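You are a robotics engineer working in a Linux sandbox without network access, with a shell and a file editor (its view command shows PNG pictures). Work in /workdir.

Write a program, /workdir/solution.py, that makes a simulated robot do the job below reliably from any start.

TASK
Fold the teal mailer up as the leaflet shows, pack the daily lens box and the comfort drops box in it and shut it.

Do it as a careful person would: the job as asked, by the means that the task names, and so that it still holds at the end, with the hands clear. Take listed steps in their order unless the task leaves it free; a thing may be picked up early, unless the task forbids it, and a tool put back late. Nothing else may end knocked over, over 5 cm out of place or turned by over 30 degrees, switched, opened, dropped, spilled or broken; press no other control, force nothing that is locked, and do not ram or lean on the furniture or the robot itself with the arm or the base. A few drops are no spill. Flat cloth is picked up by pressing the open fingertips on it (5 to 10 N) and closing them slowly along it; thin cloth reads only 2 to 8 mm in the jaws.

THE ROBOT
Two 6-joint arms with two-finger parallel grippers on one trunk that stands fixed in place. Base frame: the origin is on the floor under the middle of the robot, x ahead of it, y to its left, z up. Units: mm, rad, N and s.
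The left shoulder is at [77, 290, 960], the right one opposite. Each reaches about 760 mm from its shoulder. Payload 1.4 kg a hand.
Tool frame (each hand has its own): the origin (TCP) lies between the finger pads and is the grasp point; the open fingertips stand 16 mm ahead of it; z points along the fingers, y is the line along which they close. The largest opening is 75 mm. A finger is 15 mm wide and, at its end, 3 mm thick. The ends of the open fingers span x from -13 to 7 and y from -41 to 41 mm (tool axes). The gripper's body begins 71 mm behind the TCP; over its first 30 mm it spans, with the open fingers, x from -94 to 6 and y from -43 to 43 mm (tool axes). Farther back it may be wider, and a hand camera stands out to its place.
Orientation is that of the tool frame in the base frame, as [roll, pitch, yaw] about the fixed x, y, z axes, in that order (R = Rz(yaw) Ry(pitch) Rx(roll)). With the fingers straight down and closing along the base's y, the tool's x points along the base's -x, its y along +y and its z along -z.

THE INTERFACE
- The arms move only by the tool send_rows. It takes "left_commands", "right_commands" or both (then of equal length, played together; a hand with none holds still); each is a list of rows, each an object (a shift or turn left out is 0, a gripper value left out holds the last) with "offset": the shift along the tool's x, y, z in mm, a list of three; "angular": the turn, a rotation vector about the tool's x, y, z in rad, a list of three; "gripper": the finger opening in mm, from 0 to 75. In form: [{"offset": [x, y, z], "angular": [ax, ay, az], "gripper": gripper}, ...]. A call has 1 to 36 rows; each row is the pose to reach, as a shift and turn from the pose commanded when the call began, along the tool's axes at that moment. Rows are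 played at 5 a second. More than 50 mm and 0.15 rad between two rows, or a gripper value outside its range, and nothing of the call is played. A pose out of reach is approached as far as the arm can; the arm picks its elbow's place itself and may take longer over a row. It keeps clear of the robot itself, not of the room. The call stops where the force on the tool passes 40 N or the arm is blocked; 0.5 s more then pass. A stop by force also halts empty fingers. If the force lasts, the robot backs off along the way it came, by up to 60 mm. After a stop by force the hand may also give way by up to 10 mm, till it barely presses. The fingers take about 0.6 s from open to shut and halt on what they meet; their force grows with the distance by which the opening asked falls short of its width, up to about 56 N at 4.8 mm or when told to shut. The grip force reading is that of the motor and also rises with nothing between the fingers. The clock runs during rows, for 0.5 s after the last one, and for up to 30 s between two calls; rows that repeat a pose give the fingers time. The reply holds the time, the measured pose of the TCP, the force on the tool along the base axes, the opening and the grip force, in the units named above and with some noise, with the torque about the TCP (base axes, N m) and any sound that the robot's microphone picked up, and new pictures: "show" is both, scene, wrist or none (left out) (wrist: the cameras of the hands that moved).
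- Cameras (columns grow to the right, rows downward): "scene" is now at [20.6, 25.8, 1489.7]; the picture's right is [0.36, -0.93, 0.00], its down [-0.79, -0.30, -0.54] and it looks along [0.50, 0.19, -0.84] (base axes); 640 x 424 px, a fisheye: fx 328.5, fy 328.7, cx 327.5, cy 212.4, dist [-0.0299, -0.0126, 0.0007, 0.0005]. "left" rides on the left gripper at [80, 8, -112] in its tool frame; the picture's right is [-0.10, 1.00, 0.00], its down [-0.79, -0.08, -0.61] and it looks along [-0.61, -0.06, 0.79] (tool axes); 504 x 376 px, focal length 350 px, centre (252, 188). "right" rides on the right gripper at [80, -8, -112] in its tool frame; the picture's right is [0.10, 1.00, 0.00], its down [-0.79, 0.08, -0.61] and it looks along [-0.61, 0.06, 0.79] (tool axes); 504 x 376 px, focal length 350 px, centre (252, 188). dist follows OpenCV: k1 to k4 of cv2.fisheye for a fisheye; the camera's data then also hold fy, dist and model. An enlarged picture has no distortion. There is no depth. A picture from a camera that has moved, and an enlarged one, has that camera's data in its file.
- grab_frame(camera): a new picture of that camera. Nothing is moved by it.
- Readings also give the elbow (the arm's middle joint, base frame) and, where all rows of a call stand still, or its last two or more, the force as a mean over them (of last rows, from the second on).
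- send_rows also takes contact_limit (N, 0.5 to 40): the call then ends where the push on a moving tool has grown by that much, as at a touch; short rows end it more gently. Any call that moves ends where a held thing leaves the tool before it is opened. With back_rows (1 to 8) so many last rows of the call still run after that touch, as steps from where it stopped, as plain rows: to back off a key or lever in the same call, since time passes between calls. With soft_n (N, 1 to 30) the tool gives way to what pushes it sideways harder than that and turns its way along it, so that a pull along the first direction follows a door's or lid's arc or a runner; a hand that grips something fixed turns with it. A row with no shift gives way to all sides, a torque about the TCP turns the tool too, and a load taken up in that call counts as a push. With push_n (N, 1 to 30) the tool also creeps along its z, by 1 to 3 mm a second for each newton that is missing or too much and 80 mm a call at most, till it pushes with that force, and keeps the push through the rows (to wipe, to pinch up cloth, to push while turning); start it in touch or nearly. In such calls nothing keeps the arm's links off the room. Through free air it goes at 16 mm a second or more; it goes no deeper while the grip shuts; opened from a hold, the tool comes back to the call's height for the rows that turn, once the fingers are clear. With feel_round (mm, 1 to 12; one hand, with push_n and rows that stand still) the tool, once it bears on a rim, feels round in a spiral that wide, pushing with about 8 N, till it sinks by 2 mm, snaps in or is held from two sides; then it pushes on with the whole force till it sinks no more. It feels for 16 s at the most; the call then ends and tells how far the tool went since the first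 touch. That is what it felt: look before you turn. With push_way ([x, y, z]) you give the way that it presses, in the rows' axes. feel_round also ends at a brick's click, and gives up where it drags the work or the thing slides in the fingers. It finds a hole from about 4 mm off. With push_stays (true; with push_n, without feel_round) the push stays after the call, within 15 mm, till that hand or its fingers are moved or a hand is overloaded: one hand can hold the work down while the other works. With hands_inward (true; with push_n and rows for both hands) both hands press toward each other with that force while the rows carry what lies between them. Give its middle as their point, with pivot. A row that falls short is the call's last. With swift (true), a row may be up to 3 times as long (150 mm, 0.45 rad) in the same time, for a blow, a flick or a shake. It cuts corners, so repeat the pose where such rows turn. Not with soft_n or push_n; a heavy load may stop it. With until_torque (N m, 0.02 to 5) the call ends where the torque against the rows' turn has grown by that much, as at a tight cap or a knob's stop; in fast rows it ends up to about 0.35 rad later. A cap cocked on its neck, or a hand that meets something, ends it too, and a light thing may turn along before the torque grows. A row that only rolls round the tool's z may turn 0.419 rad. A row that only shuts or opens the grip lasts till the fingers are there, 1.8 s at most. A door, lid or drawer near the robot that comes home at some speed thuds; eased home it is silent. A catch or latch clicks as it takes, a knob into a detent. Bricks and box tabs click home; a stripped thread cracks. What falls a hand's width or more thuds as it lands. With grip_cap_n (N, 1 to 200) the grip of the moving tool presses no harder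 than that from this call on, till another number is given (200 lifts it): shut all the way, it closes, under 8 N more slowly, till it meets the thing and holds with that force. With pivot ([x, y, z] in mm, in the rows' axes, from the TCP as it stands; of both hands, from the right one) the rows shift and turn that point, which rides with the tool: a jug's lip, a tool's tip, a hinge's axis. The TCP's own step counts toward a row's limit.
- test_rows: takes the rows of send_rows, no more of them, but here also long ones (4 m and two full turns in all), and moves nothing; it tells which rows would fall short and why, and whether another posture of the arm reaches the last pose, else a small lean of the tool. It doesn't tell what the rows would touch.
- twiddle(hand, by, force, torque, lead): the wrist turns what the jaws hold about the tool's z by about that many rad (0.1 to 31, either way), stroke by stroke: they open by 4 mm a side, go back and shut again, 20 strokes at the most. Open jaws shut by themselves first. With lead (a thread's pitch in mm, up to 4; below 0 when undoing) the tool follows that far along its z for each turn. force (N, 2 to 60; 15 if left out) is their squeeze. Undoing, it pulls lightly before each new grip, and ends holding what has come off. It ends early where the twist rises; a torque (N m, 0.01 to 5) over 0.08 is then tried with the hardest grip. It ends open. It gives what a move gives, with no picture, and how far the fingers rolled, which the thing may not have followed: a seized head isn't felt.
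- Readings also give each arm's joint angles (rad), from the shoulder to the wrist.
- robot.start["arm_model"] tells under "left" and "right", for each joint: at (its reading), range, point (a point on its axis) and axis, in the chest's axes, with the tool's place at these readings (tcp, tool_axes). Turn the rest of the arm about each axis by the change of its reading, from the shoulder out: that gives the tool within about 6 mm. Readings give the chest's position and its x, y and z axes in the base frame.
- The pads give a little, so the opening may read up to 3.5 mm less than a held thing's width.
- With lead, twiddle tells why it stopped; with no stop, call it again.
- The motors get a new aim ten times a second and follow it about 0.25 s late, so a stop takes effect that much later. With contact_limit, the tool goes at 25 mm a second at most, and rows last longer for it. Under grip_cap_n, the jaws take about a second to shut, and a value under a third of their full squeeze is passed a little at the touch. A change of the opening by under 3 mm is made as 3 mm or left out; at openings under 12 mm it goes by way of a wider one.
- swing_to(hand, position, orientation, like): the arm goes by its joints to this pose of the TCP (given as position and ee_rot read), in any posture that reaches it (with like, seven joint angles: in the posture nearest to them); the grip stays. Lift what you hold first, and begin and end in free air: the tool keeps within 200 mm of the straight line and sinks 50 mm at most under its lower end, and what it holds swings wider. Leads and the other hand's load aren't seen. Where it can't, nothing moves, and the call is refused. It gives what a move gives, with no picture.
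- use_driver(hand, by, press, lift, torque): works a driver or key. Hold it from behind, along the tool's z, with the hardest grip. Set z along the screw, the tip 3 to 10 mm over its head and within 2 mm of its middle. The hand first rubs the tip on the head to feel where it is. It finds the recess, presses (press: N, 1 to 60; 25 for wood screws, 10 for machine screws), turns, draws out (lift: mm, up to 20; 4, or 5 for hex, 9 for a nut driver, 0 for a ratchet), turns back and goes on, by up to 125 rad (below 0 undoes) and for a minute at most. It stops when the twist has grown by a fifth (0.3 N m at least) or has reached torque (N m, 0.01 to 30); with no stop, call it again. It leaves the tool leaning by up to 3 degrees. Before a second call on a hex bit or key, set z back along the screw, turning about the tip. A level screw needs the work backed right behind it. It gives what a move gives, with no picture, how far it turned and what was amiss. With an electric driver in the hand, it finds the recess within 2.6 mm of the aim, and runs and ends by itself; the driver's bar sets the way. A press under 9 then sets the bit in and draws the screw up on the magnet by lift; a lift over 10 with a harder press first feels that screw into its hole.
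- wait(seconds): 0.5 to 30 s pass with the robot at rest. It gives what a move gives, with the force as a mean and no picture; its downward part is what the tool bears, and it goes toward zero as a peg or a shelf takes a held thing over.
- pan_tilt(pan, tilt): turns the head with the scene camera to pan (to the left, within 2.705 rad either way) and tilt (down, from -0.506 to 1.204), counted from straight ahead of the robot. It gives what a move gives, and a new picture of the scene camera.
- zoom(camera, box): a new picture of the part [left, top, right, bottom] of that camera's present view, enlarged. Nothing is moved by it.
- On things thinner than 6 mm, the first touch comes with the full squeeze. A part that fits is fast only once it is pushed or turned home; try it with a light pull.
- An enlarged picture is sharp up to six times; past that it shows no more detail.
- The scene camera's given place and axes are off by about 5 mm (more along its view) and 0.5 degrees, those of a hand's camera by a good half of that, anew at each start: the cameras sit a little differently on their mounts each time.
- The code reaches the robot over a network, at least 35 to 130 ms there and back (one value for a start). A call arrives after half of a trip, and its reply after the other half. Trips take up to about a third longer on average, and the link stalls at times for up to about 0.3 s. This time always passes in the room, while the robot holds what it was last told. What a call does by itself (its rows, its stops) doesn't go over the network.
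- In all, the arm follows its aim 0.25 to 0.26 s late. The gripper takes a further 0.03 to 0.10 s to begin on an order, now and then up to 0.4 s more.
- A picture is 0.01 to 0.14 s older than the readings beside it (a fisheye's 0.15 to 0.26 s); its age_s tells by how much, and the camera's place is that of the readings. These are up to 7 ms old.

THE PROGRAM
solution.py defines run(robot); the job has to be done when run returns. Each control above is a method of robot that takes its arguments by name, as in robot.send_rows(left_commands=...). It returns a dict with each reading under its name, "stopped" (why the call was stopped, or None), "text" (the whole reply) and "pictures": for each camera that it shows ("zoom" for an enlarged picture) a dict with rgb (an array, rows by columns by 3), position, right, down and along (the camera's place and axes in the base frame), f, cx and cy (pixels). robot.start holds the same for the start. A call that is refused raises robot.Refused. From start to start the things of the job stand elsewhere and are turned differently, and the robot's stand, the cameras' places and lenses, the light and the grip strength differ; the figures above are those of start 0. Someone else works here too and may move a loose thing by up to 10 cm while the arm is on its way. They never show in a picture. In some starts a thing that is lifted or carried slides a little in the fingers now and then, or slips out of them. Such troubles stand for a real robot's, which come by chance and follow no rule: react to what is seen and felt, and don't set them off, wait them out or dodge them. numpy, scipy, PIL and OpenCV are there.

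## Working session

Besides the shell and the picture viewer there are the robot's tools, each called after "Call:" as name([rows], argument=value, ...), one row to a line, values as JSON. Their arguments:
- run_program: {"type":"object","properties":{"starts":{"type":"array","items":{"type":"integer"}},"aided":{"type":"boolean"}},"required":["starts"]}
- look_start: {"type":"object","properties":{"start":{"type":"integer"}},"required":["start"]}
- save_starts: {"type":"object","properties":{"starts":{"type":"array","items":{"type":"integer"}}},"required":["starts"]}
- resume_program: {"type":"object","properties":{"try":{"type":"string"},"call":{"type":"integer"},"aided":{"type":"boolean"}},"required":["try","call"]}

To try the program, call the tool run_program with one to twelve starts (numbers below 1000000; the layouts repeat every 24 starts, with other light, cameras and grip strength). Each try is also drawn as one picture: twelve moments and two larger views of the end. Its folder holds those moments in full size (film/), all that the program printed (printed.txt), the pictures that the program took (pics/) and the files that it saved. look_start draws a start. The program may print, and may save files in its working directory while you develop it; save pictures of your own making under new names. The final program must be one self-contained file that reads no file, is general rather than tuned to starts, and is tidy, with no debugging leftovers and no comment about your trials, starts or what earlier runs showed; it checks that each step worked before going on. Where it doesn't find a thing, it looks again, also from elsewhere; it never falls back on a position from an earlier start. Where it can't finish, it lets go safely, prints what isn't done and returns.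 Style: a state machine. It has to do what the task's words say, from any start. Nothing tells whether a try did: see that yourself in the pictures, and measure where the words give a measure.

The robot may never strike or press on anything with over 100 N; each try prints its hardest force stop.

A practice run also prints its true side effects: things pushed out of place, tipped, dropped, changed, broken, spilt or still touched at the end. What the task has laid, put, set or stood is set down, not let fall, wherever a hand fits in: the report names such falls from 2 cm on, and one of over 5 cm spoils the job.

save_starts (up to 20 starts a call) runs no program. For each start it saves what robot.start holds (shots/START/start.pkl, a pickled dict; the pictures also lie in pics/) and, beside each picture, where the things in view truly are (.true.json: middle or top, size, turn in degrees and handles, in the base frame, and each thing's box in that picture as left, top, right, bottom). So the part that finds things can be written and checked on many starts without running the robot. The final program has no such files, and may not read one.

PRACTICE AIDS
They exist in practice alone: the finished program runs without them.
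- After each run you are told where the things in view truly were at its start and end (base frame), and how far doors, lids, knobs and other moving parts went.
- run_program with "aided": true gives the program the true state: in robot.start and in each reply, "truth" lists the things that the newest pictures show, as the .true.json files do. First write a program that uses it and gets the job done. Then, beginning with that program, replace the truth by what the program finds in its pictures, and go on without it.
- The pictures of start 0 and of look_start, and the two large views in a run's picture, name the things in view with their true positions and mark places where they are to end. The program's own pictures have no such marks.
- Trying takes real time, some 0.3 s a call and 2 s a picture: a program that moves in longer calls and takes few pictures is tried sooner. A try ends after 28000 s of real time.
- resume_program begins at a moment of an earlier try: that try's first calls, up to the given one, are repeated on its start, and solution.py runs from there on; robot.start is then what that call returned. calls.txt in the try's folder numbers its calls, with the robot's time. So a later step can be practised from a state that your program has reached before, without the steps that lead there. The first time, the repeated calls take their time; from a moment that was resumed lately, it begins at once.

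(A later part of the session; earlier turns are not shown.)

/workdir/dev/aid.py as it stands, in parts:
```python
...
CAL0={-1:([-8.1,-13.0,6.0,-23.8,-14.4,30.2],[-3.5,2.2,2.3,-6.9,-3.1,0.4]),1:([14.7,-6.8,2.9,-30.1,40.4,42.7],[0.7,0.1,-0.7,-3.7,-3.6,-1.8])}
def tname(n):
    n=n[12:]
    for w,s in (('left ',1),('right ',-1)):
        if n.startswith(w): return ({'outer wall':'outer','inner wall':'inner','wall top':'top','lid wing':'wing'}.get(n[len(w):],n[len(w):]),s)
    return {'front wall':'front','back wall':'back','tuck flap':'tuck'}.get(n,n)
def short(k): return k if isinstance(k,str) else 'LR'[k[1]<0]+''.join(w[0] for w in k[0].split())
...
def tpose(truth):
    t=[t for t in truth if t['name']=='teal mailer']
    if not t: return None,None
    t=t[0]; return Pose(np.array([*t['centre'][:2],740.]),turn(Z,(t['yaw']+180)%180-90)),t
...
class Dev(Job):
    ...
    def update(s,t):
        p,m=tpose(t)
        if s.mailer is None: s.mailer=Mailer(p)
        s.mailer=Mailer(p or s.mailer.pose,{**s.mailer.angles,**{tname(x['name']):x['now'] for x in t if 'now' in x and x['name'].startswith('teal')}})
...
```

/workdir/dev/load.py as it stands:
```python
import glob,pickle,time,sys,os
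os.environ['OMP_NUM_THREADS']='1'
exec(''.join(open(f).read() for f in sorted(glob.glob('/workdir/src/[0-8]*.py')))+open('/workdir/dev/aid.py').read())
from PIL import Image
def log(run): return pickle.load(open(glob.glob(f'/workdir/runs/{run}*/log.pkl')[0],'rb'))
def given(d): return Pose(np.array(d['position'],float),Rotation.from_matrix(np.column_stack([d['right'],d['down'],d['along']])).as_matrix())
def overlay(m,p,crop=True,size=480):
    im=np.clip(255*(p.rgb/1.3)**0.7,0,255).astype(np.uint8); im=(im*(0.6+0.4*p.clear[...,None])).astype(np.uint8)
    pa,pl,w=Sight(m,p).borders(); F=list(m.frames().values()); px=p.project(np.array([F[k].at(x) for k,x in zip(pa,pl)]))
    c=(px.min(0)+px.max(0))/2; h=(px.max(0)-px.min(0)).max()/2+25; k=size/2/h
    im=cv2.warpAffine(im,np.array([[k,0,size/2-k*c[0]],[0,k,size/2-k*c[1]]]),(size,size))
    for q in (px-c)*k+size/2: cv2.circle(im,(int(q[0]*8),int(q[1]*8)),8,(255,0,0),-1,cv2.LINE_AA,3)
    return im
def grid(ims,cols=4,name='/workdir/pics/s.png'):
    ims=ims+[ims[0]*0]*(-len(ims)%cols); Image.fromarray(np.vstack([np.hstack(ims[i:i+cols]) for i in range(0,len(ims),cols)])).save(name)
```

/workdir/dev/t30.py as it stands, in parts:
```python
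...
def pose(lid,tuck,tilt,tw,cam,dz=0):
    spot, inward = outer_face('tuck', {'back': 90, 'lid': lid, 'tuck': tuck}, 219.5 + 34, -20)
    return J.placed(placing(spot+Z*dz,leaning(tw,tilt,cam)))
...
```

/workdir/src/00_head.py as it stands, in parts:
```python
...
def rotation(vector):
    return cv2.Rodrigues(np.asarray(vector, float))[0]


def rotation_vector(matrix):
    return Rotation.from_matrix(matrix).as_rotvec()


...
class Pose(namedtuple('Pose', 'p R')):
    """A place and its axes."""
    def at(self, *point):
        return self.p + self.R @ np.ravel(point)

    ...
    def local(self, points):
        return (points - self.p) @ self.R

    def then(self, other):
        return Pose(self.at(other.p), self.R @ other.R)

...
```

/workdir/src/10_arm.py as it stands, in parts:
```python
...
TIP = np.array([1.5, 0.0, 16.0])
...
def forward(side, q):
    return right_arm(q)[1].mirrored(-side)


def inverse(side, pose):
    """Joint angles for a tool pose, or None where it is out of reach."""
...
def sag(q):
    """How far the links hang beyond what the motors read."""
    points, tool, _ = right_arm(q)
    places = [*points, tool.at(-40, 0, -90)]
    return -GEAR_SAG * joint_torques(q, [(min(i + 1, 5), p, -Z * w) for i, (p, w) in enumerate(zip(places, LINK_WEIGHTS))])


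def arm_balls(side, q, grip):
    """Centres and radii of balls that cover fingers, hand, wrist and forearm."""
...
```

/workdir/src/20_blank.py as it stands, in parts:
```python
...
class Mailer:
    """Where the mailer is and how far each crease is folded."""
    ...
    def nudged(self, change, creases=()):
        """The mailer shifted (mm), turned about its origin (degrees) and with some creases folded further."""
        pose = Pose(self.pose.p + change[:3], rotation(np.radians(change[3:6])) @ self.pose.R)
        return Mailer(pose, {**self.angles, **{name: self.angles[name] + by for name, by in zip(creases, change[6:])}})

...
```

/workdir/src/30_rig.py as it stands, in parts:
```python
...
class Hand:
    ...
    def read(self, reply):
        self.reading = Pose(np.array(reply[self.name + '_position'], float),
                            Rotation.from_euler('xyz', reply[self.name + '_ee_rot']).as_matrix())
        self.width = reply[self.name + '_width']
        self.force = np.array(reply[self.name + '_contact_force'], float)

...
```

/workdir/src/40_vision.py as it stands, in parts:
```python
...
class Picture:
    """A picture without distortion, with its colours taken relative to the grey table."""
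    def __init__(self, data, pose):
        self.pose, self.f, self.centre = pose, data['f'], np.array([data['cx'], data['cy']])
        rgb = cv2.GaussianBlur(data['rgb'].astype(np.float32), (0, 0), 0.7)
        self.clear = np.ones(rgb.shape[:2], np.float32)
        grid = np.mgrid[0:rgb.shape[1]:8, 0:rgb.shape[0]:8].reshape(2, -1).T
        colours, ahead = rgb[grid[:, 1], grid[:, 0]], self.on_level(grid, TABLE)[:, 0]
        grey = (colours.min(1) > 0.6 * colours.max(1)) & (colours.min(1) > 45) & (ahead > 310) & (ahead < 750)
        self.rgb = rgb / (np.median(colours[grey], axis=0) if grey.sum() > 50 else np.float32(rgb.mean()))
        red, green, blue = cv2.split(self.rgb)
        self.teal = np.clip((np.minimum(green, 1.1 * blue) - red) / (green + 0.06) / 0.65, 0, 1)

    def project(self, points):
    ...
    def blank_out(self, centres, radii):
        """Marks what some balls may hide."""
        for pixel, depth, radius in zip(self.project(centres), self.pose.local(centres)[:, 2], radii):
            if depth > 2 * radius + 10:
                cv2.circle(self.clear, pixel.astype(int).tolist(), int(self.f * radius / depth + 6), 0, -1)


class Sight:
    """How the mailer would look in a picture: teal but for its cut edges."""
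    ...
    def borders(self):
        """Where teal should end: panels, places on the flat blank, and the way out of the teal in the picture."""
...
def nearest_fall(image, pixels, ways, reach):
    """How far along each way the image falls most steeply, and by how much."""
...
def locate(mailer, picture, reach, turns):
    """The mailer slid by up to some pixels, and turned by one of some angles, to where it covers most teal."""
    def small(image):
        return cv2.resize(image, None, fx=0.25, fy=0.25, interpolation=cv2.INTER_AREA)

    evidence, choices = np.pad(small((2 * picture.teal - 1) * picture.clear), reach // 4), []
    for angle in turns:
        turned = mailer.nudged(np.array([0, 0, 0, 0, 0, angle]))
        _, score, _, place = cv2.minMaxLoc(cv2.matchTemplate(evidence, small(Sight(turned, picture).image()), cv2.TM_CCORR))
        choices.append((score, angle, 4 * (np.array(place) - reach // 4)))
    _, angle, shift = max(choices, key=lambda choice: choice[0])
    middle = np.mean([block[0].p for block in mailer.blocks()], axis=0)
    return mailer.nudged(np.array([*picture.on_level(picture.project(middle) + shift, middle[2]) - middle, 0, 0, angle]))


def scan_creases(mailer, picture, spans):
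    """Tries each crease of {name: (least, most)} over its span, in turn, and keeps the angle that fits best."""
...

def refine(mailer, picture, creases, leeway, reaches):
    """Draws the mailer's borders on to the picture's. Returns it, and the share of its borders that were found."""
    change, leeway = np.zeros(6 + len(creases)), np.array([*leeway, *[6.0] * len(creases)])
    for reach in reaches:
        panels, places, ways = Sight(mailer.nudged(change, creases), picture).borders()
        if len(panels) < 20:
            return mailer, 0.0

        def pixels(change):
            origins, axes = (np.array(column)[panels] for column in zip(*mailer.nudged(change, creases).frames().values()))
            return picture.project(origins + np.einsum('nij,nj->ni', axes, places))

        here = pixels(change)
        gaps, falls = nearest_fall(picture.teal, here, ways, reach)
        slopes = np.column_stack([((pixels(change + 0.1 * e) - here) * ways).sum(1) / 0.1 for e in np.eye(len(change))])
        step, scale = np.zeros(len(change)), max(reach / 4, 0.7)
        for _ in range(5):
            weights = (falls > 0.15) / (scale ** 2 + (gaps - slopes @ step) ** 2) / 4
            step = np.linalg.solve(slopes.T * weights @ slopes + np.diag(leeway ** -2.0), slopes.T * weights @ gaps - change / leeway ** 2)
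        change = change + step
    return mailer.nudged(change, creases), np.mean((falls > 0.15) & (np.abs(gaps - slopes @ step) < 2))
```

View /workdir/pics/s.png

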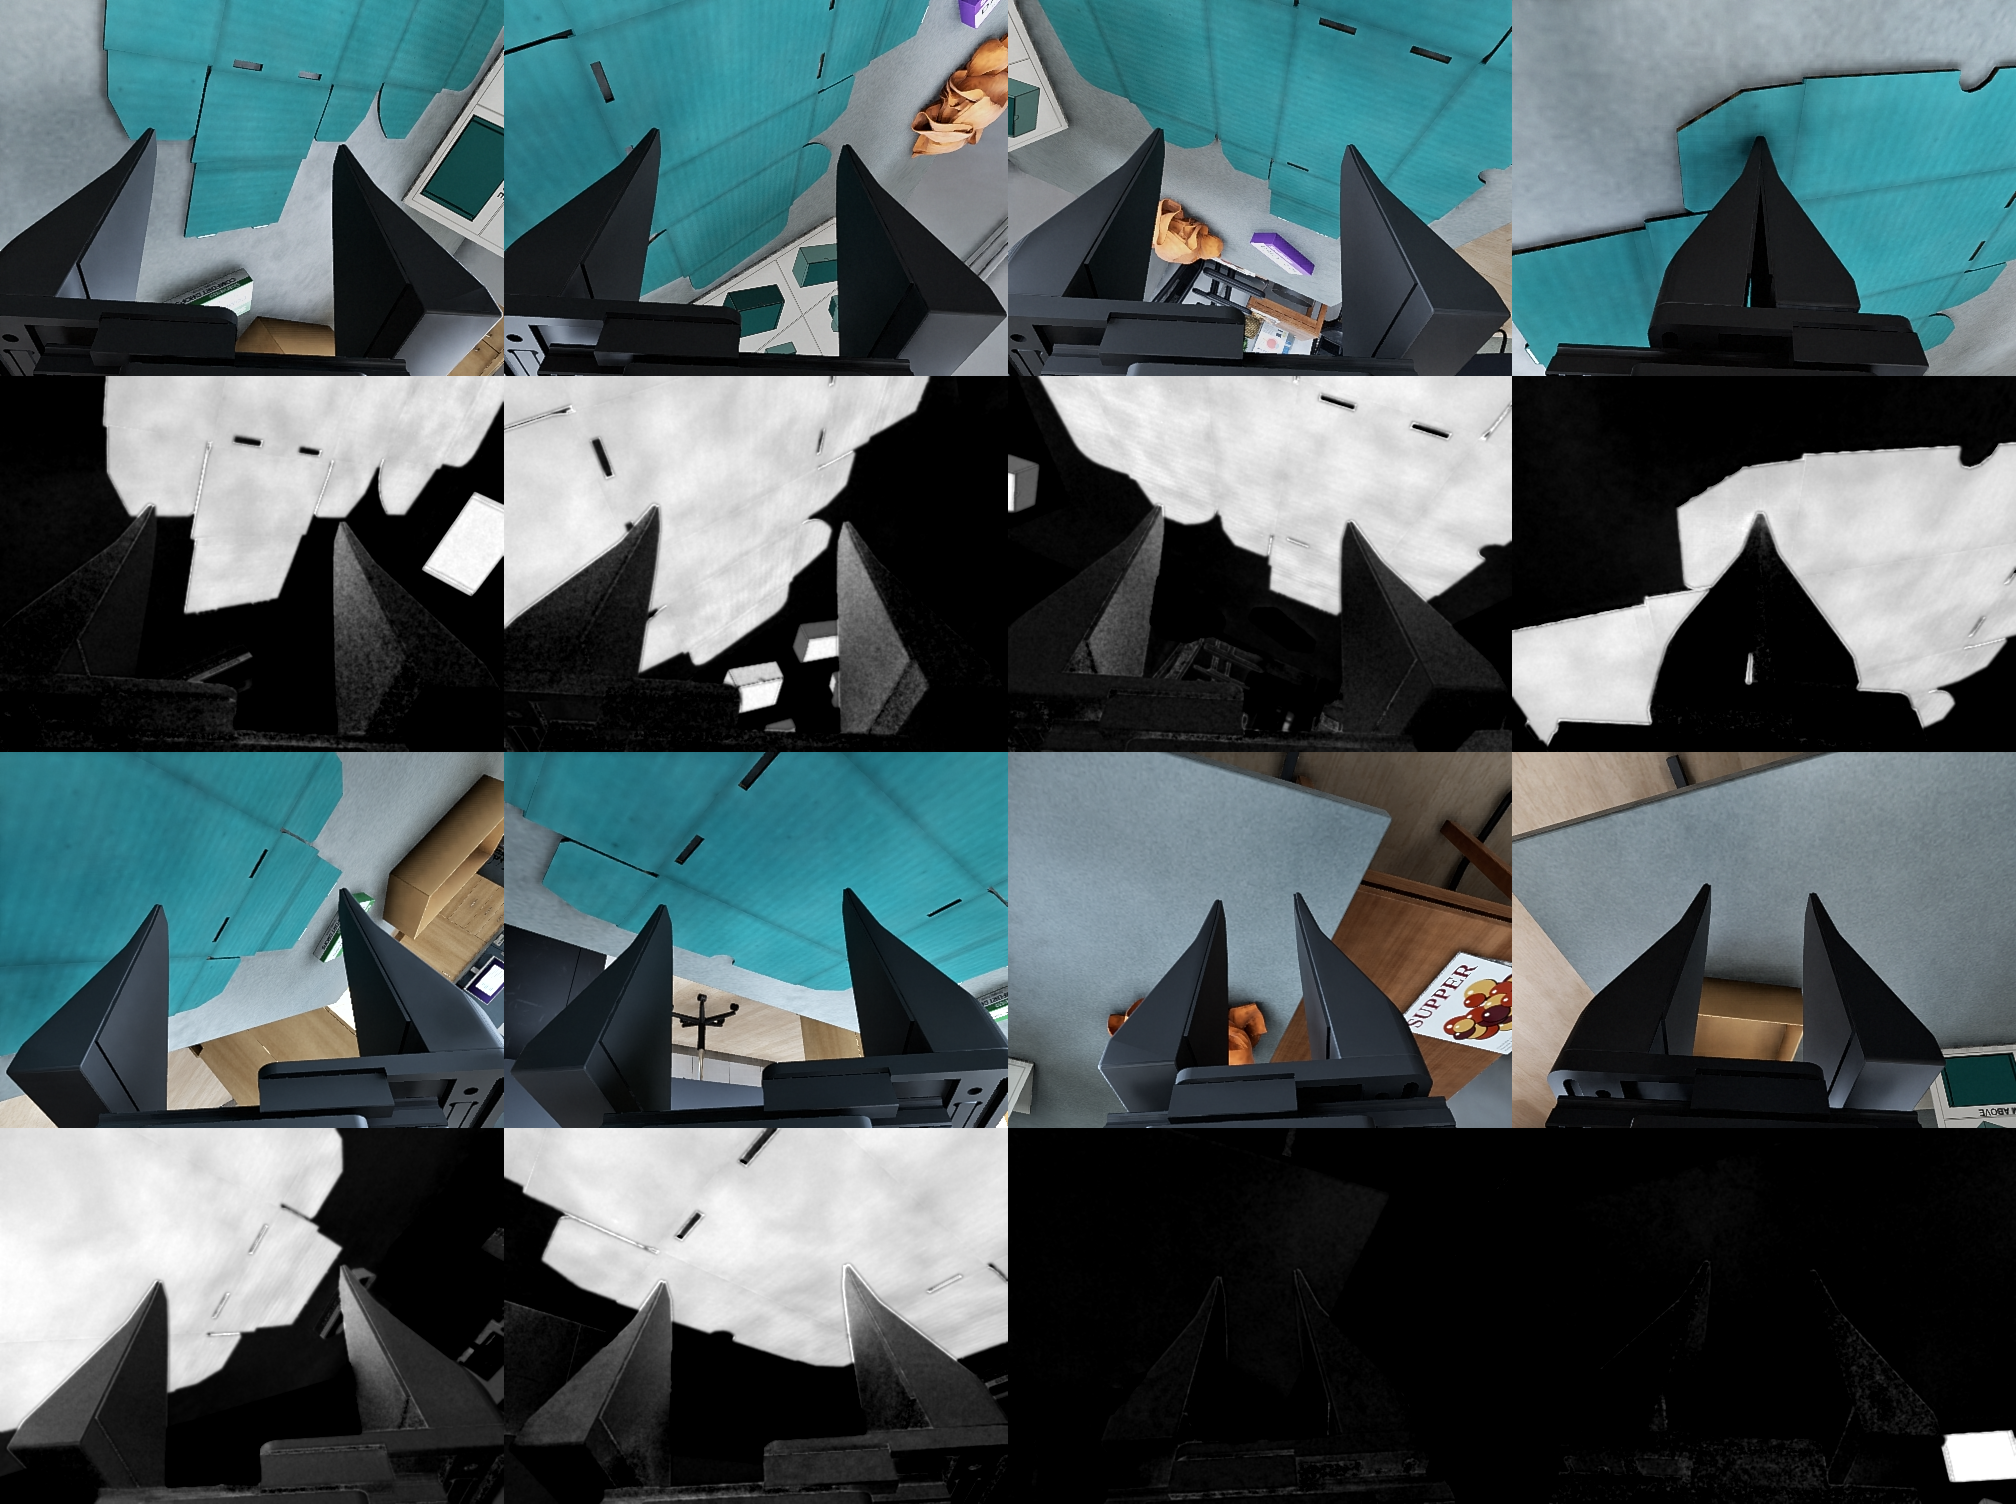

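```bash
cd /workdir; cat > dev/v5.py <<'E'
exec(open('/workdir/dev/load.py').read())
dp,dR=pickle.load(open('/workdir/dev/fix0.pkl','rb')); rng=np.random.default_rng(0)
def pic(x):
    g=given(x['pic']); p=Picture(x['pic'],Pose(dp+dR@g.p,dR@g.R))
    for s,(P,w) in x['hands'].items():
        q=inverse(s,Pose(*P))
        if q is not None: p.blank_out(*arm_balls(s,q,w))
    return p
def fit(m,p,free):
    m=locate(m,p,24,[-3,0,3])
    m,q=refine(m,p,[],[10,10,.5,.5,.5,5],(12,8))
    m=scan_creases(m,p,{k:(m.angles[k]-21,m.angles[k]+21) for k in free})
    return refine(m,p,free,[10,10,.5,.7,.7,5],(10,6,4,3,3))
ims=[]; E=[]
for run in sys.argv[1:]:
    ang={}
    L=log(run)
    if run>='026': ang.update(back=81 if run>'026' else 48,front=90 if run>'026' else 0)
    if run>='035': ang.update({(w+' ear',s):85 for w in('front','back') for s in (1,-1)})
    if run>='047': ang.update({('outer',1):89.6,('top',1):81,('inner',1):98.3},back=91)
    if run>='048': ang.update({('outer',-1):89.6,('top',-1):81,('inner',-1):98.3}); ang.update({(w+' ear',s):90 for w in('front','back') for s in (1,-1)})
    for x in L:
        T,t=tpose(x['truth']); now={tname(t['name']):t['now'] for t in x['truth'] if 'now' in t and t['name'].startswith('teal')}; ang.update(now)
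        if T is None or x['tag'] not in('look','ready','end','parked','shut','packed','lid') or x['pic']['f']<400: continue
        true=Mailer(T,ang); p=pic(x)
        free=[k for k in true.angles if abs(true.angles[k])>3 and not(run>='048' and not(k in('lid','tuck') or k[0]=='wing'))]
        if run>='048': free=['lid','tuck',('wing',1),('wing',-1)]
        g=true.nudged(np.r_[rng.uniform(-8,8,2),0,0,0,rng.uniform(-3,3),rng.uniform(-10,10,len(free))],free)
        t0=time.time(); m,q=fit(g,p,free); e=T.local(m.pose.p); yaw=np.degrees(rotation_vector(m.pose.R@T.R.T))
        print(run,x['tag'],'q%.2f'%q,e,'y%.1f t%.1f/%d'%(yaw[2],np.hypot(*yaw[:2]),t['tilt']),' '.join('%s%s=%d%+d'%(short(k),'' if k in now else '?',true.angles[k],round(m.angles[k]-true.angles[k])) for k in free),'%.1fs'%(time.time()-t0))
        ims.append(overlay(m,p,size=400)); E.append(e)
print(np.mean(E,0),np.std(E,0)); grid(ims[-20:],5)
E
python3 dev/v5.py 022 026 027 034 039 047 048 051
```

```text
022 look q0.99 [-1.1  0.2 -0.1] y-0.3 t0.1/0  0.1s
022 look q0.99 [-0.7  0.6 -0.1] y-0.2 t0.1/0  0.1s
022 look q0.99 [1.1 0.1 0.1] y-0.1 t0.1/0  0.1s
022 look q0.98 [ 0.2 -0.1  0.1] y-0.4 t0.1/0  0.1s
022 look q0.99 [ 0.5 -0.3  0.1] y0.3 t0.1/0  0.1s
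022 look q0.99 [ 0.5 -0.3 -0. ] y0.4 t0.1/0  0.1s
022 look q0.54 [3.6 3.2 0.3] y-0.2 t2.1/6 Lw=3+19 0.1s
022 look q0.99 [ 0.4 -0.6  0.2] y-0.2 t0.1/0 back?=47-3 Lw?=4+1 0.1s
022 look q0.56 [1.1 0.4 0. ] y-0.1 t0.2/0 back?=135+11 lid?=8+1 Lw=4+10 Rw=-6+19 0.2s
026 look q0.98 [ 0.5 -0.6  0.4] y-0.2 t0.3/0 back?=48-3 0.1s
026 look q0.97 [ 0.7 -0.4  0.3] y-0.2 t0.6/0 front?=81-1 back?=47-2 Lw?=4-3 0.3s
026 look q0.94 [ 1.  -0.5 -0.2] y-0.1 t0.3/0 front?=81+0 back?=80+0 Lw=4-4 0.2s
026 look q0.73 [ 0.6  0.1 -0.3] y-0.1 t0.4/0 front?=69+2 back?=75-1 Lfe=82+1 Lbe=15+3 Lw=4-6 0.3s
027 look q0.91 [ 0.9 -0.5 -0.2] y-0.1 t0.3/0 front?=90-8 back?=81+0 Lw=4-5 0.2s
027 look q0.90 [-0.2 -0.2 -0.3] y-0.2 t0.6/0 front?=70+2 back?=67-1 Lfe=89+0 Lbe=81+2 Lw=4-3 Rfe=90+2 Rbe=83+2 0.4s
027 look q0.93 [ 0.6 -0.2  0. ] y-0.2 t0.2/0 front?=88-6 back?=68+0 Lfe=78+1 Lbe=70+2 Lw=4-5 Rfe=89+1 Rbe=83+2 0.4s
034 look q0.88 [ 1.1 -0.7 -0.1] y-0.2 t0.6/0 front?=90-11 back?=81+14 Lfe=-41+0 Lbe=-30-2 Rfe=-41-2 Rbe=-30-2 0.3s
034 look q0.88 [ 0.8 -0.6 -0. ] y0.0 t0.7/0 front=86-1 back=92+1 Lfe=-41-1 Lbe?=-30-2 Rfe=-41-1 Rbe=-30-5 0.3s
034 look q0.89 [ 0.8 -0.5 -0.3] y0.0 t0.1/0 front?=86-1 back?=77+0 Lfe=89+1 Lbe=81+2 Rfe=-41+1 Rbe=-29-1 0.4s
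034 look q0.87 [ 0.5 -0.4  0. ] y-0.5 t0.3/0 front=86+0 back=78+0 Lfe=89+9 Lbe=81-9 Rfe=-41-2 Rbe=-28-2 0.4s
034 look q0.90 [ 0.4  0.3 -0.4] y-0.3 t0.2/0 front?=87-1 back?=55-1 Lfe=89+1 Lbe=81+2 Rfe=89+1 Rbe=76+2 0.4s
034 look q0.91 [ 1.6  0.4 -0. ] y-0.8 t0.4/0 front=86+0 back=56+0 Lfe=89+1 Lbe=81+2 Lo=13-1 Lt=7-6 Li=6+6 Rfe=89-3 Rbe=76+1 0.5s
039 look q0.88 [-0.1 -0.3  0.2] y-0.1 t0.3/0 front?=90-19 back?=81-13 Lfe=89+1 Lbe=81+2 Lw=4-8 Rfe=90+2 Rbe=83+1 0.4s
039 look q0.84 [ 0.9 -0.4  0.1] y-0.3 t0.8/0 front=87-1 back=67+1 Lfe=89+2 Lbe=81+2 Lo=12+1 Lt=7-6 Li=6+3 Lw?=4-1 Rfe=90+0 Rbe=83+10 0.5s
039 look q0.83 [ 1.3 -0.6 -0.1] y-0.8 t0.3/0 front=86-1 back=67+0 Lfe=91-11 Lbe=100-3 Lo=90+29 Lt=67-2 Li=19-8 Lw=4+2 Rfe=90+6 Rbe=83+3 0.5s
039 look q0.76 [ 2.2 -0.6 -0.2] y-0.4 t0.7/0 front=82-1 back=91-1 Lfe=89-9 Lbe=89+3 Lo=90+9 Lt=67-1 Li=19-4 Rfe=90+8 Rbe=90+1 0.5s
047 look q0.84 [ 2.2  0.1 -0.3] y-0.8 t0.4/0 front?=90-3 back?=91+0 Lfe=89-9 Lbe?=85-5 Lo=89+1 Lt=81+0 Li=98+7 Rfe=90+3 Rbe=83+2 0.5s
047 look q0.80 [1.6 0.  0.2] y0.1 t0.4/0 front=87-2 back=91+0 Lfe=89+9 Lbe?=85-9 Lo=89+0 Lt=81+5 Li=98-6 Rfe=90+3 Rbe=83+1 Ro=11+0 Rt=6-3 Ri=5+2 0.6s
047 shut q0.49 [30.9 -1.1 -0. ] y-0.1 t0.4/0 front=87+19 back=90+8 Lfe=89-7 Lbe?=85-9 Lo=89-9 Lt=81+7 Li=98+3 Rfe=89+0 Rbe=89-7 Ro=89+3 Rt=73-4 Ri=106+3 0.6s
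047 look q0.83 [ 1.7  0.3 -0.4] y0.2 t0.6/0 front?=91-3 back?=90+1 Lfe=89-11 Lbe?=85-4 Lo=89+1 Lt=81+13 Li=98-5 Rfe=89-1 Rbe=89-4 Ro=89+1 Rt=80+2 Ri=98+2 0.6s
047 end q0.85 [ 2.4  0.4 -0.4] y-0.0 t1.2/0 front?=91-1 back?=90+0 Lfe=89-8 Lbe?=85-4 Lo=89+1 Lt=81-2 Li=98+9 Rfe=89+4 Rbe=89-10 Ro=89+1 Rt=80+4 Ri=98+5 0.6s
048 look q0.78 [ 1.6  0.8 -0. ] y0.0 t1.2/3 lid=0+3 tuck?=0-4 Lw=1+1 Rw?=0-2 0.3s
048 lid q0.77 [ 1.5  1.3 -0.1] y-0.0 t0.4/1 lid=-15+2 tuck=0-2 Lw?=1+0 Rw=0+6 0.2s
048 look q0.79 [ 2.1  0.6 -0.5] y0.2 t0.7/0 lid?=-15+2 tuck?=0+1 Lw=1-3 Rw=0+1 0.2s
048 packed q0.72 [ 2.5 -0.2 -0.4] y0.3 t0.7/0 lid?=-14+3 tuck?=0-5 Lw=1-5 Rw=0-4 0.2s
048 look q0.79 [ 2.8  0.2 -0.6] y0.5 t1.2/0 lid?=-14+0 tuck?=0-1 Lw=1-5 Rw=0-4 0.2s
048 look q0.76 [ 1.8 -1.8 -0.1] y-0.1 t0.4/1 lid?=-14+1 tuck?=0+3 Lw?=1+0 Rw=0-9 0.2s
048 look q0.75 [ 2.5  0.8 -0.6] y0.7 t1.3/0 lid?=-18+2 tuck?=0+4 Lw=84+1 Rw=0-1 0.2s
048 look q0.76 [ 1.9  1.4 -0.2] y0.6 t0.8/1 lid=-13+1 tuck?=0+1 Lw=84-7 Rw?=0+0 0.2s
048 look q0.79 [ 1.7  0.6 -0.2] y-0.3 t0.6/1 lid?=-18+5 tuck?=0-2 Lw=84+8 Rw=85+0 0.2s
048 look q0.69 [ 1.9 -0.  -0.2] y-0.3 t0.2/0 lid?=7-12 tuck?=59-4 Lw=84+12 Rw=85+17 0.3s
048 ready q0.70 [ 1.9 -0.9 -0.1] y-0.7 t0.6/0 lid?=7-12 tuck?=59-4 Lw=84+13 Rw=85+21 0.2s
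051 shut q0.79 [ 1.4  0.9 -0.4] y-0.0 t0.9/0 lid=91+1 tuck=88+4 Lw=89+3 Rw=89+2 0.2s
051 look q0.76 [ 1.6  1.3 -0.4] y0.2 t1.1/0 lid=91+0 tuck=88+10 Lw=89+8 Rw=89-7 0.3s
051 parked q0.77 [ 1.5  0.7 -1. ] y-0.1 t0.5/0 lid?=91+0 tuck?=88+4 Lw=89+8 Rw=89-3 0.2s
051 end q0.81 [ 1.2  0.5 -1. ] y-0.1 t0.3/0 lid?=91+0 tuck?=88-5 Lw=89-9 Rw=89-10 0.2s
[ 1.9  0.1 -0.2] [4.4 0.8 0.3]
```

```bash
cd /workdir; cat > dev/v6.py <<'E'
exec(open('/workdir/dev/v5.py').read().replace("size=400","size=640").replace("grid(ims[-20:],5)","grid([ims[i] for i in (0,3,4,7,14,17)],3)").replace("print(run,","str((run,").replace("(time.time()-t0))","(time.time()-t0)))"))
E
python3 dev/v6.py 047 048 051
```

```text
[ 3.8  0.2 -0.3] [8.  1.3 0.3]
```

View /workdir/pics/s.png

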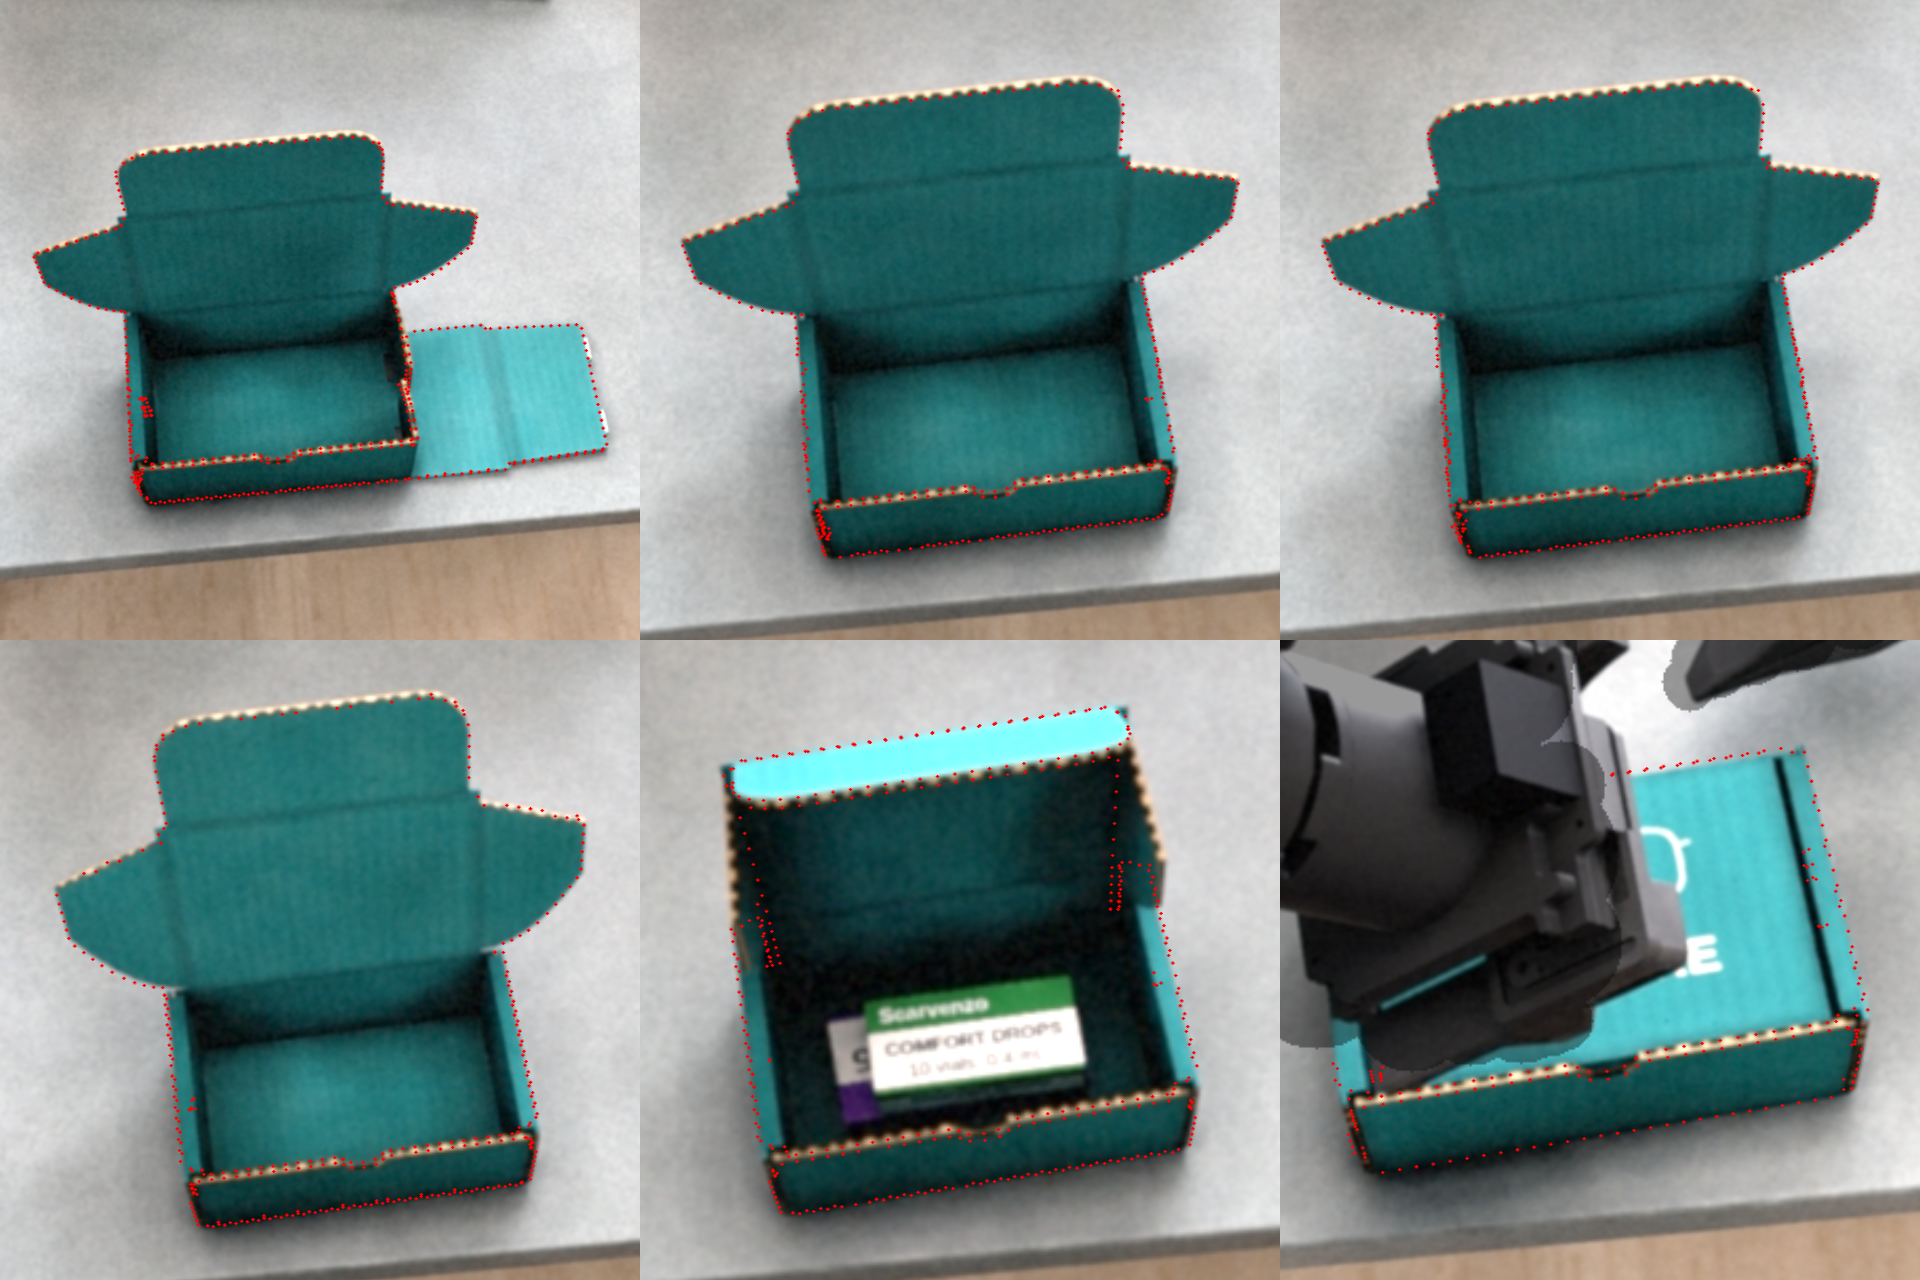

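```bash
cd /workdir; python3 - <<'E'
s=open('src/40_vision.py').read()
s=s.replace('''        self.teal = np.clip((np.minimum(green, 1.1 * blue) - red) / (green + 0.06) / 0.65, 0, 1)
''','''        self.tint = np.minimum(green, 1.1 * blue) - red
        self.teal = np.clip((self.tint - 0.3 * green) / (green + 0.06) / 0.3, -1, 1)       # 0 where it is too dark to tell
''')
s=s.replace("(2 * picture.teal - 1) * picture.clear","picture.teal * picture.clear").replace("falls > 0.15","falls > 0.25")
s=s.replace("int(self.f * radius / depth + 6)","int(self.f * (radius + 8) / depth)")
open('src/40_vision.py','w').write(s)
E
python3 dev/v5.py 027 034 039 047 048 051 | cut -c1-170
```

```text
027 look q0.93 [ 0.5 -0.5 -0.1] y-0.1 t0.4/0 front?=90-9 back?=81+0 Lw=4-4 0.2s
027 look q0.91 [-0.4 -0.2 -0. ] y-0.1 t0.2/0 front?=70+2 back?=67+0 Lfe=89+1 Lbe=81+2 Lw=4-6 Rfe=90+3 Rbe=83+2 0.3s
027 look q0.93 [ 0.5 -0.2 -0.2] y-0.1 t0.5/0 front?=88-5 back?=68+0 Lfe=78+0 Lbe=70+2 Lw=4-5 Rfe=89+1 Rbe=83+1 0.3s
034 look q0.91 [ 0.9 -0.6 -0. ] y-0.2 t0.2/0 front?=90-10 back?=81+13 Lfe=-41-1 Lbe=-30-2 Rfe=-41-1 Rbe=-30-2 0.3s
034 look q0.94 [ 0.8 -0.5 -0.3] y0.2 t0.9/0 front=86+2 back=92-1 Lfe=-41+0 Lbe?=-30-2 Rfe=-41-1 Rbe=-30-3 0.3s
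034 look q0.94 [ 0.4 -0.6  0.1] y0.0 t0.2/0 front?=86+0 back?=77+0 Lfe=89+1 Lbe=81+2 Rfe=-41-1 Rbe=-29-1 0.3s
034 look q0.94 [ 0.1 -0.5 -0. ] y-0.3 t0.3/0 front=86+0 back=78+0 Lfe=89-5 Lbe=81-9 Rfe=-41-2 Rbe=-28-1 0.3s
034 look q0.93 [ 0.2  0.3 -0.4] y-0.3 t0.1/0 front?=87+0 back?=55-1 Lfe=89+1 Lbe=81+2 Rfe=89+1 Rbe=76+1 0.3s
034 look q0.91 [ 1.3  0.6 -0.3] y-0.7 t0.5/0 front=86+0 back=56-1 Lfe=89+1 Lbe=81+2 Lo=13+0 Lt=7-3 Li=6+3 Rfe=89+0 Rbe=76+1 0.4s
039 look q0.44 [ 5. -2. -0.] y2.3 t1.4/0 front?=90+24 back?=81-10 Lfe=89-8 Lbe=81-1 Lw=4-9 Rfe=90+12 Rbe=83+2 0.3s
039 look q0.84 [-0.6 -0.5  0.1] y0.1 t0.2/0 front=87-20 back=67-1 Lfe=89+1 Lbe=81+2 Lo=12+3 Lt=7-5 Li=6+3 Lw?=4-5 Rfe=90-5 Rbe=83+1 0.4s
039 look q0.88 [ 1.  -0.8 -0. ] y-0.6 t0.3/0 front=86+0 back=67+0 Lfe=91-10 Lbe=100+4 Lo=90+4 Lt=67+23 Li=19-2 Lw=4+9 Rfe=90-9 Rbe=83+7 0.4s
039 look q0.81 [ 0.8 -0.6 -0. ] y-0.3 t1.2/0 front=82-1 back=91+0 Lfe=89-12 Lbe=89-5 Lo=90+17 Lt=67-5 Li=19-9 Rfe=90-4 Rbe=90+2 0.4s
047 look q0.90 [ 1.7  0.  -0.4] y-0.6 t0.4/0 front?=90-2 back?=91+0 Lfe=89-5 Lbe?=85-5 Lo=89+1 Lt=81-4 Li=98+2 Rfe=90+2 Rbe=83+2 0.4s
047 look q0.89 [ 1.7 -0.1  0.1] y0.1 t0.5/0 front=87+0 back=91+0 Lfe=89-2 Lbe?=85+7 Lo=89-10 Lt=81-3 Li=98-8 Rfe=90+2 Rbe=83+1 Ro=11-1 Rt=6+7 Ri=5-6 0.5s
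047 shut q0.94 [ 2.2  1.3 -0.2] y-0.3 t0.3/0 front=87+0 back=90+0 Lfe=89+10 Lbe?=85+6 Lo=89-4 Lt=81-5 Li=98+7 Rfe=89+8 Rbe=89+0 Ro=89-3 Rt=73+10 Ri=106-4 0.5s
047 look q0.88 [ 1.6  0.8 -0.4] y0.2 t0.5/0 front?=91-2 back?=90+0 Lfe=89+9 Lbe?=85+0 Lo=89+1 Lt=81-7 Li=98-7 Rfe=89-7 Rbe=89-11 Ro=89+0 Rt=80-5 Ri=98+8 0.5s
047 end q0.90 [ 1.9  0.1 -0.4] y-0.0 t0.2/0 front?=91-1 back?=90+0 Lfe=89-5 Lbe?=85+3 Lo=89+1 Lt=81-11 Li=98+6 Rfe=89-10 Rbe=89-10 Ro=89+1 Rt=80-8 Ri=98+3 0.5s
048 look q0.81 [0.5 0.5 0.1] y0.2 t0.5/3 lid=0+3 tuck?=0-2 Lw=1+0 Rw?=0-1 0.2s
048 lid q0.86 [ 0.9  1.3 -0.1] y0.1 t0.4/1 lid=-15+6 tuck=0-13 Lw?=1-2 Rw=0+7 0.2s
048 look q0.83 [ 1.9  0.3 -0.3] y0.1 t0.5/0 lid?=-15+5 tuck?=0-7 Lw=1-6 Rw=0-4 0.2s
048 packed q0.80 [ 2.5 -0.1 -0.5] y0.4 t0.8/0 lid?=-14+1 tuck?=0-3 Lw=1-6 Rw=0-4 0.2s
048 look q0.79 [ 2.2 -0.2 -0.5] y0.4 t0.5/0 lid?=-14+1 tuck?=0-1 Lw=1-4 Rw=0-2 0.2s
048 look q0.80 [ 1.2 -1.4 -0. ] y-0.3 t0.4/1 lid?=-14+0 tuck?=0+4 Lw?=1+3 Rw=0+6 0.2s
048 look q0.77 [ 1.9  0.6 -0.4] y0.6 t0.7/0 lid?=-18+3 tuck?=0+2 Lw=84+1 Rw=0-1 0.2s
048 look q0.82 [ 1.5  1.  -0.1] y0.5 t0.5/1 lid=-13+1 tuck?=0+1 Lw=84-8 Rw?=0+0 0.2s
048 look q0.83 [ 1.5  0.6 -0.2] y-0.4 t0.3/1 lid?=-18+7 tuck?=0-5 Lw=84-3 Rw=85+0 0.2s
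048 look q0.81 [ 1.5 -0.1 -0.1] y-0.4 t0.3/0 lid?=7-12 tuck?=59-4 Lw=84+2 Rw=85+1 0.2s
048 ready q0.83 [ 1.6 -0.3 -0.2] y-0.5 t0.3/0 lid?=7-12 tuck?=59-4 Lw=84+2 Rw=85+0 0.2s
051 shut q0.76 [ 1.2  1.  -0.4] y-0.0 t0.8/0 lid=91+1 tuck=88+7 Lw=89+4 Rw=89-4 0.2s
051 look q0.79 [ 1.3  1.1 -0.4] y-0.0 t0.9/0 lid=91+1 tuck=88-7 Lw=89+0 Rw=89-1 0.2s
051 parked q0.85 [ 1.1  0.8 -1. ] y-0.2 t0.4/0 lid?=91+1 tuck?=88+3 Lw=89+6 Rw=89+8 0.2s
051 end q0.85 [ 1.2  0.3 -1. ] y-0.1 t0.2/0 lid?=91+0 tuck?=88+6 Lw=89+1 Rw=89+6 0.2s
[ 1.3  0.  -0.2] [1.  0.7 0.3]
```

```bash
cd /workdir; python3 - <<'E'
s=open('src/40_vision.py').read()
s=s.replace("def refine(mailer, picture, creases, leeway, reaches):","def refine(mailer, picture, creases, leeway, reaches, sharp=False):")
s=s.replace("nearest_fall(picture.teal, here, ways, reach)","nearest_fall(3 * picture.tint if sharp else picture.teal, here, ways, reach)")
open('src/40_vision.py','w').write(s)
E
cat > dev/v7.py <<'E'
exec(open('/workdir/dev/load.py').read())
out=[d for d in pickle.load(open('dev/cal0.pkl','rb')) if d['tag']=='free']; B=Pose(out[0]['o'],out[0]['Mf'])
for sharp in (False,True):
  D=[]; ims=[]
  for d in out:
    s=1 if d['h']=='left' else -1; g=given(d['pic']); p=Picture(d['pic'],g); rd=Pose(*d['meas']); q=inverse(s,rd); p.blank_out(*arm_balls(s,q,d['w']))
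    m=locate(Mailer(B),p,60,[-4,0,4]); m,_=refine(m,p,[],[15,15,10,3,3,4],(24,16,10,6),sharp); m,Q=refine(m,p,[],[15,15,10,3,3,4],(4,3,3),sharp); n=len(Sight(m,p).borders()[0])
    ims.append(overlay(m,p,size=300))
    rel=Pose(m.pose.local(g.p),m.pose.R.T@g.R); mount=Pose(rd.local(g.p),rd.R.T@g.R)
    if Q>0.8 and n>70: D.append((s,q,mount,rel))
  def res(x,s,q,mount,rel,sg=None):
    k=0 if s<0 else 12; t=forward(s,q+x[k:k+6]/1000+sag(q)*(1+x[27])); c=t.then(Pose(x[k+6:k+9],rotation(x[k+9:k+12]/1000))).then(mount)
    f=Pose(B.p+[x[24],x[25],0],rotation([0,0,x[26]/1000])@B.R).then(rel); tip=mount.local(TIP)
    return np.r_[c.at(tip)-f.at(tip),200*rotation_vector(c.R@f.R.T)]
  pri=np.r_[np.tile(np.r_[[30]*6,[3]*3,[6]*3],2),10,10,20,0.5]
  r=least_squares(lambda x:np.r_[np.concatenate([res(x,*d) for d in D]),0.7*x/pri],np.zeros(28),loss='soft_l1')
  e=np.array([res(r.x,*d) for d in D]); print(sharp,len(D),len(out),np.sqrt((e**2).mean(0)).round(2).tolist(),np.median(abs(e),0).round(2).tolist()); print(r.x[:12],r.x[12:24],r.x[24:]); print(CAL0)
grid(ims[:24],6)
E
python3 dev/v7.py
```

```text
False 25 32 [1.17, 1.16, 1.58, 1.35, 1.01, 0.75] [0.79, 0.9, 1.17, 0.88, 0.64, 0.5]
[ -3.3 -12.5   1.7 -20.3 -14.6  29.6  -4.    3.    1.7  -6.2  -2.6   0.5] [ 12.2  -8.6   4.  -25.2  38.1  48.7   0.3  -0.3  -1.9  -7.4  -5.5  -1.2] [ 1.2  1.9 -3.1  0.1]
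{-1: ([-8.1, -13.0, 6.0, -23.8, -14.4, 30.2], [-3.5, 2.2, 2.3, -6.9, -3.1, 0.4]), 1: ([14.7, -6.8, 2.9, -30.1, 40.4, 42.7], [0.7, 0.1, -0.7, -3.7, -3.6, -1.8])}
True 26 32 [0.78, 1.06, 1.09, 1.56, 0.8, 0.77] [0.69, 0.54, 0.58, 0.65, 0.47, 0.29]
[ -3.7 -13.1   0.5 -20.9 -15.8  30.6  -4.2   3.    2.9  -5.9  -1.9   0.6] [ 12.  -13.8   9.5 -30.8  43.3  42.    0.5   0.4  -0.4  -2.9  -3.2  -1.3] [ 2.4  2.9 -3.8  0.1]
{-1: ([-8.1, -13.0, 6.0, -23.8, -14.4, 30.2], [-3.5, 2.2, 2.3, -6.9, -3.1, 0.4]), 1: ([14.7, -6.8, 2.9, -30.1, 40.4, 42.7], [0.7, 0.1, -0.7, -3.7, -3.6, -1.8])}
```

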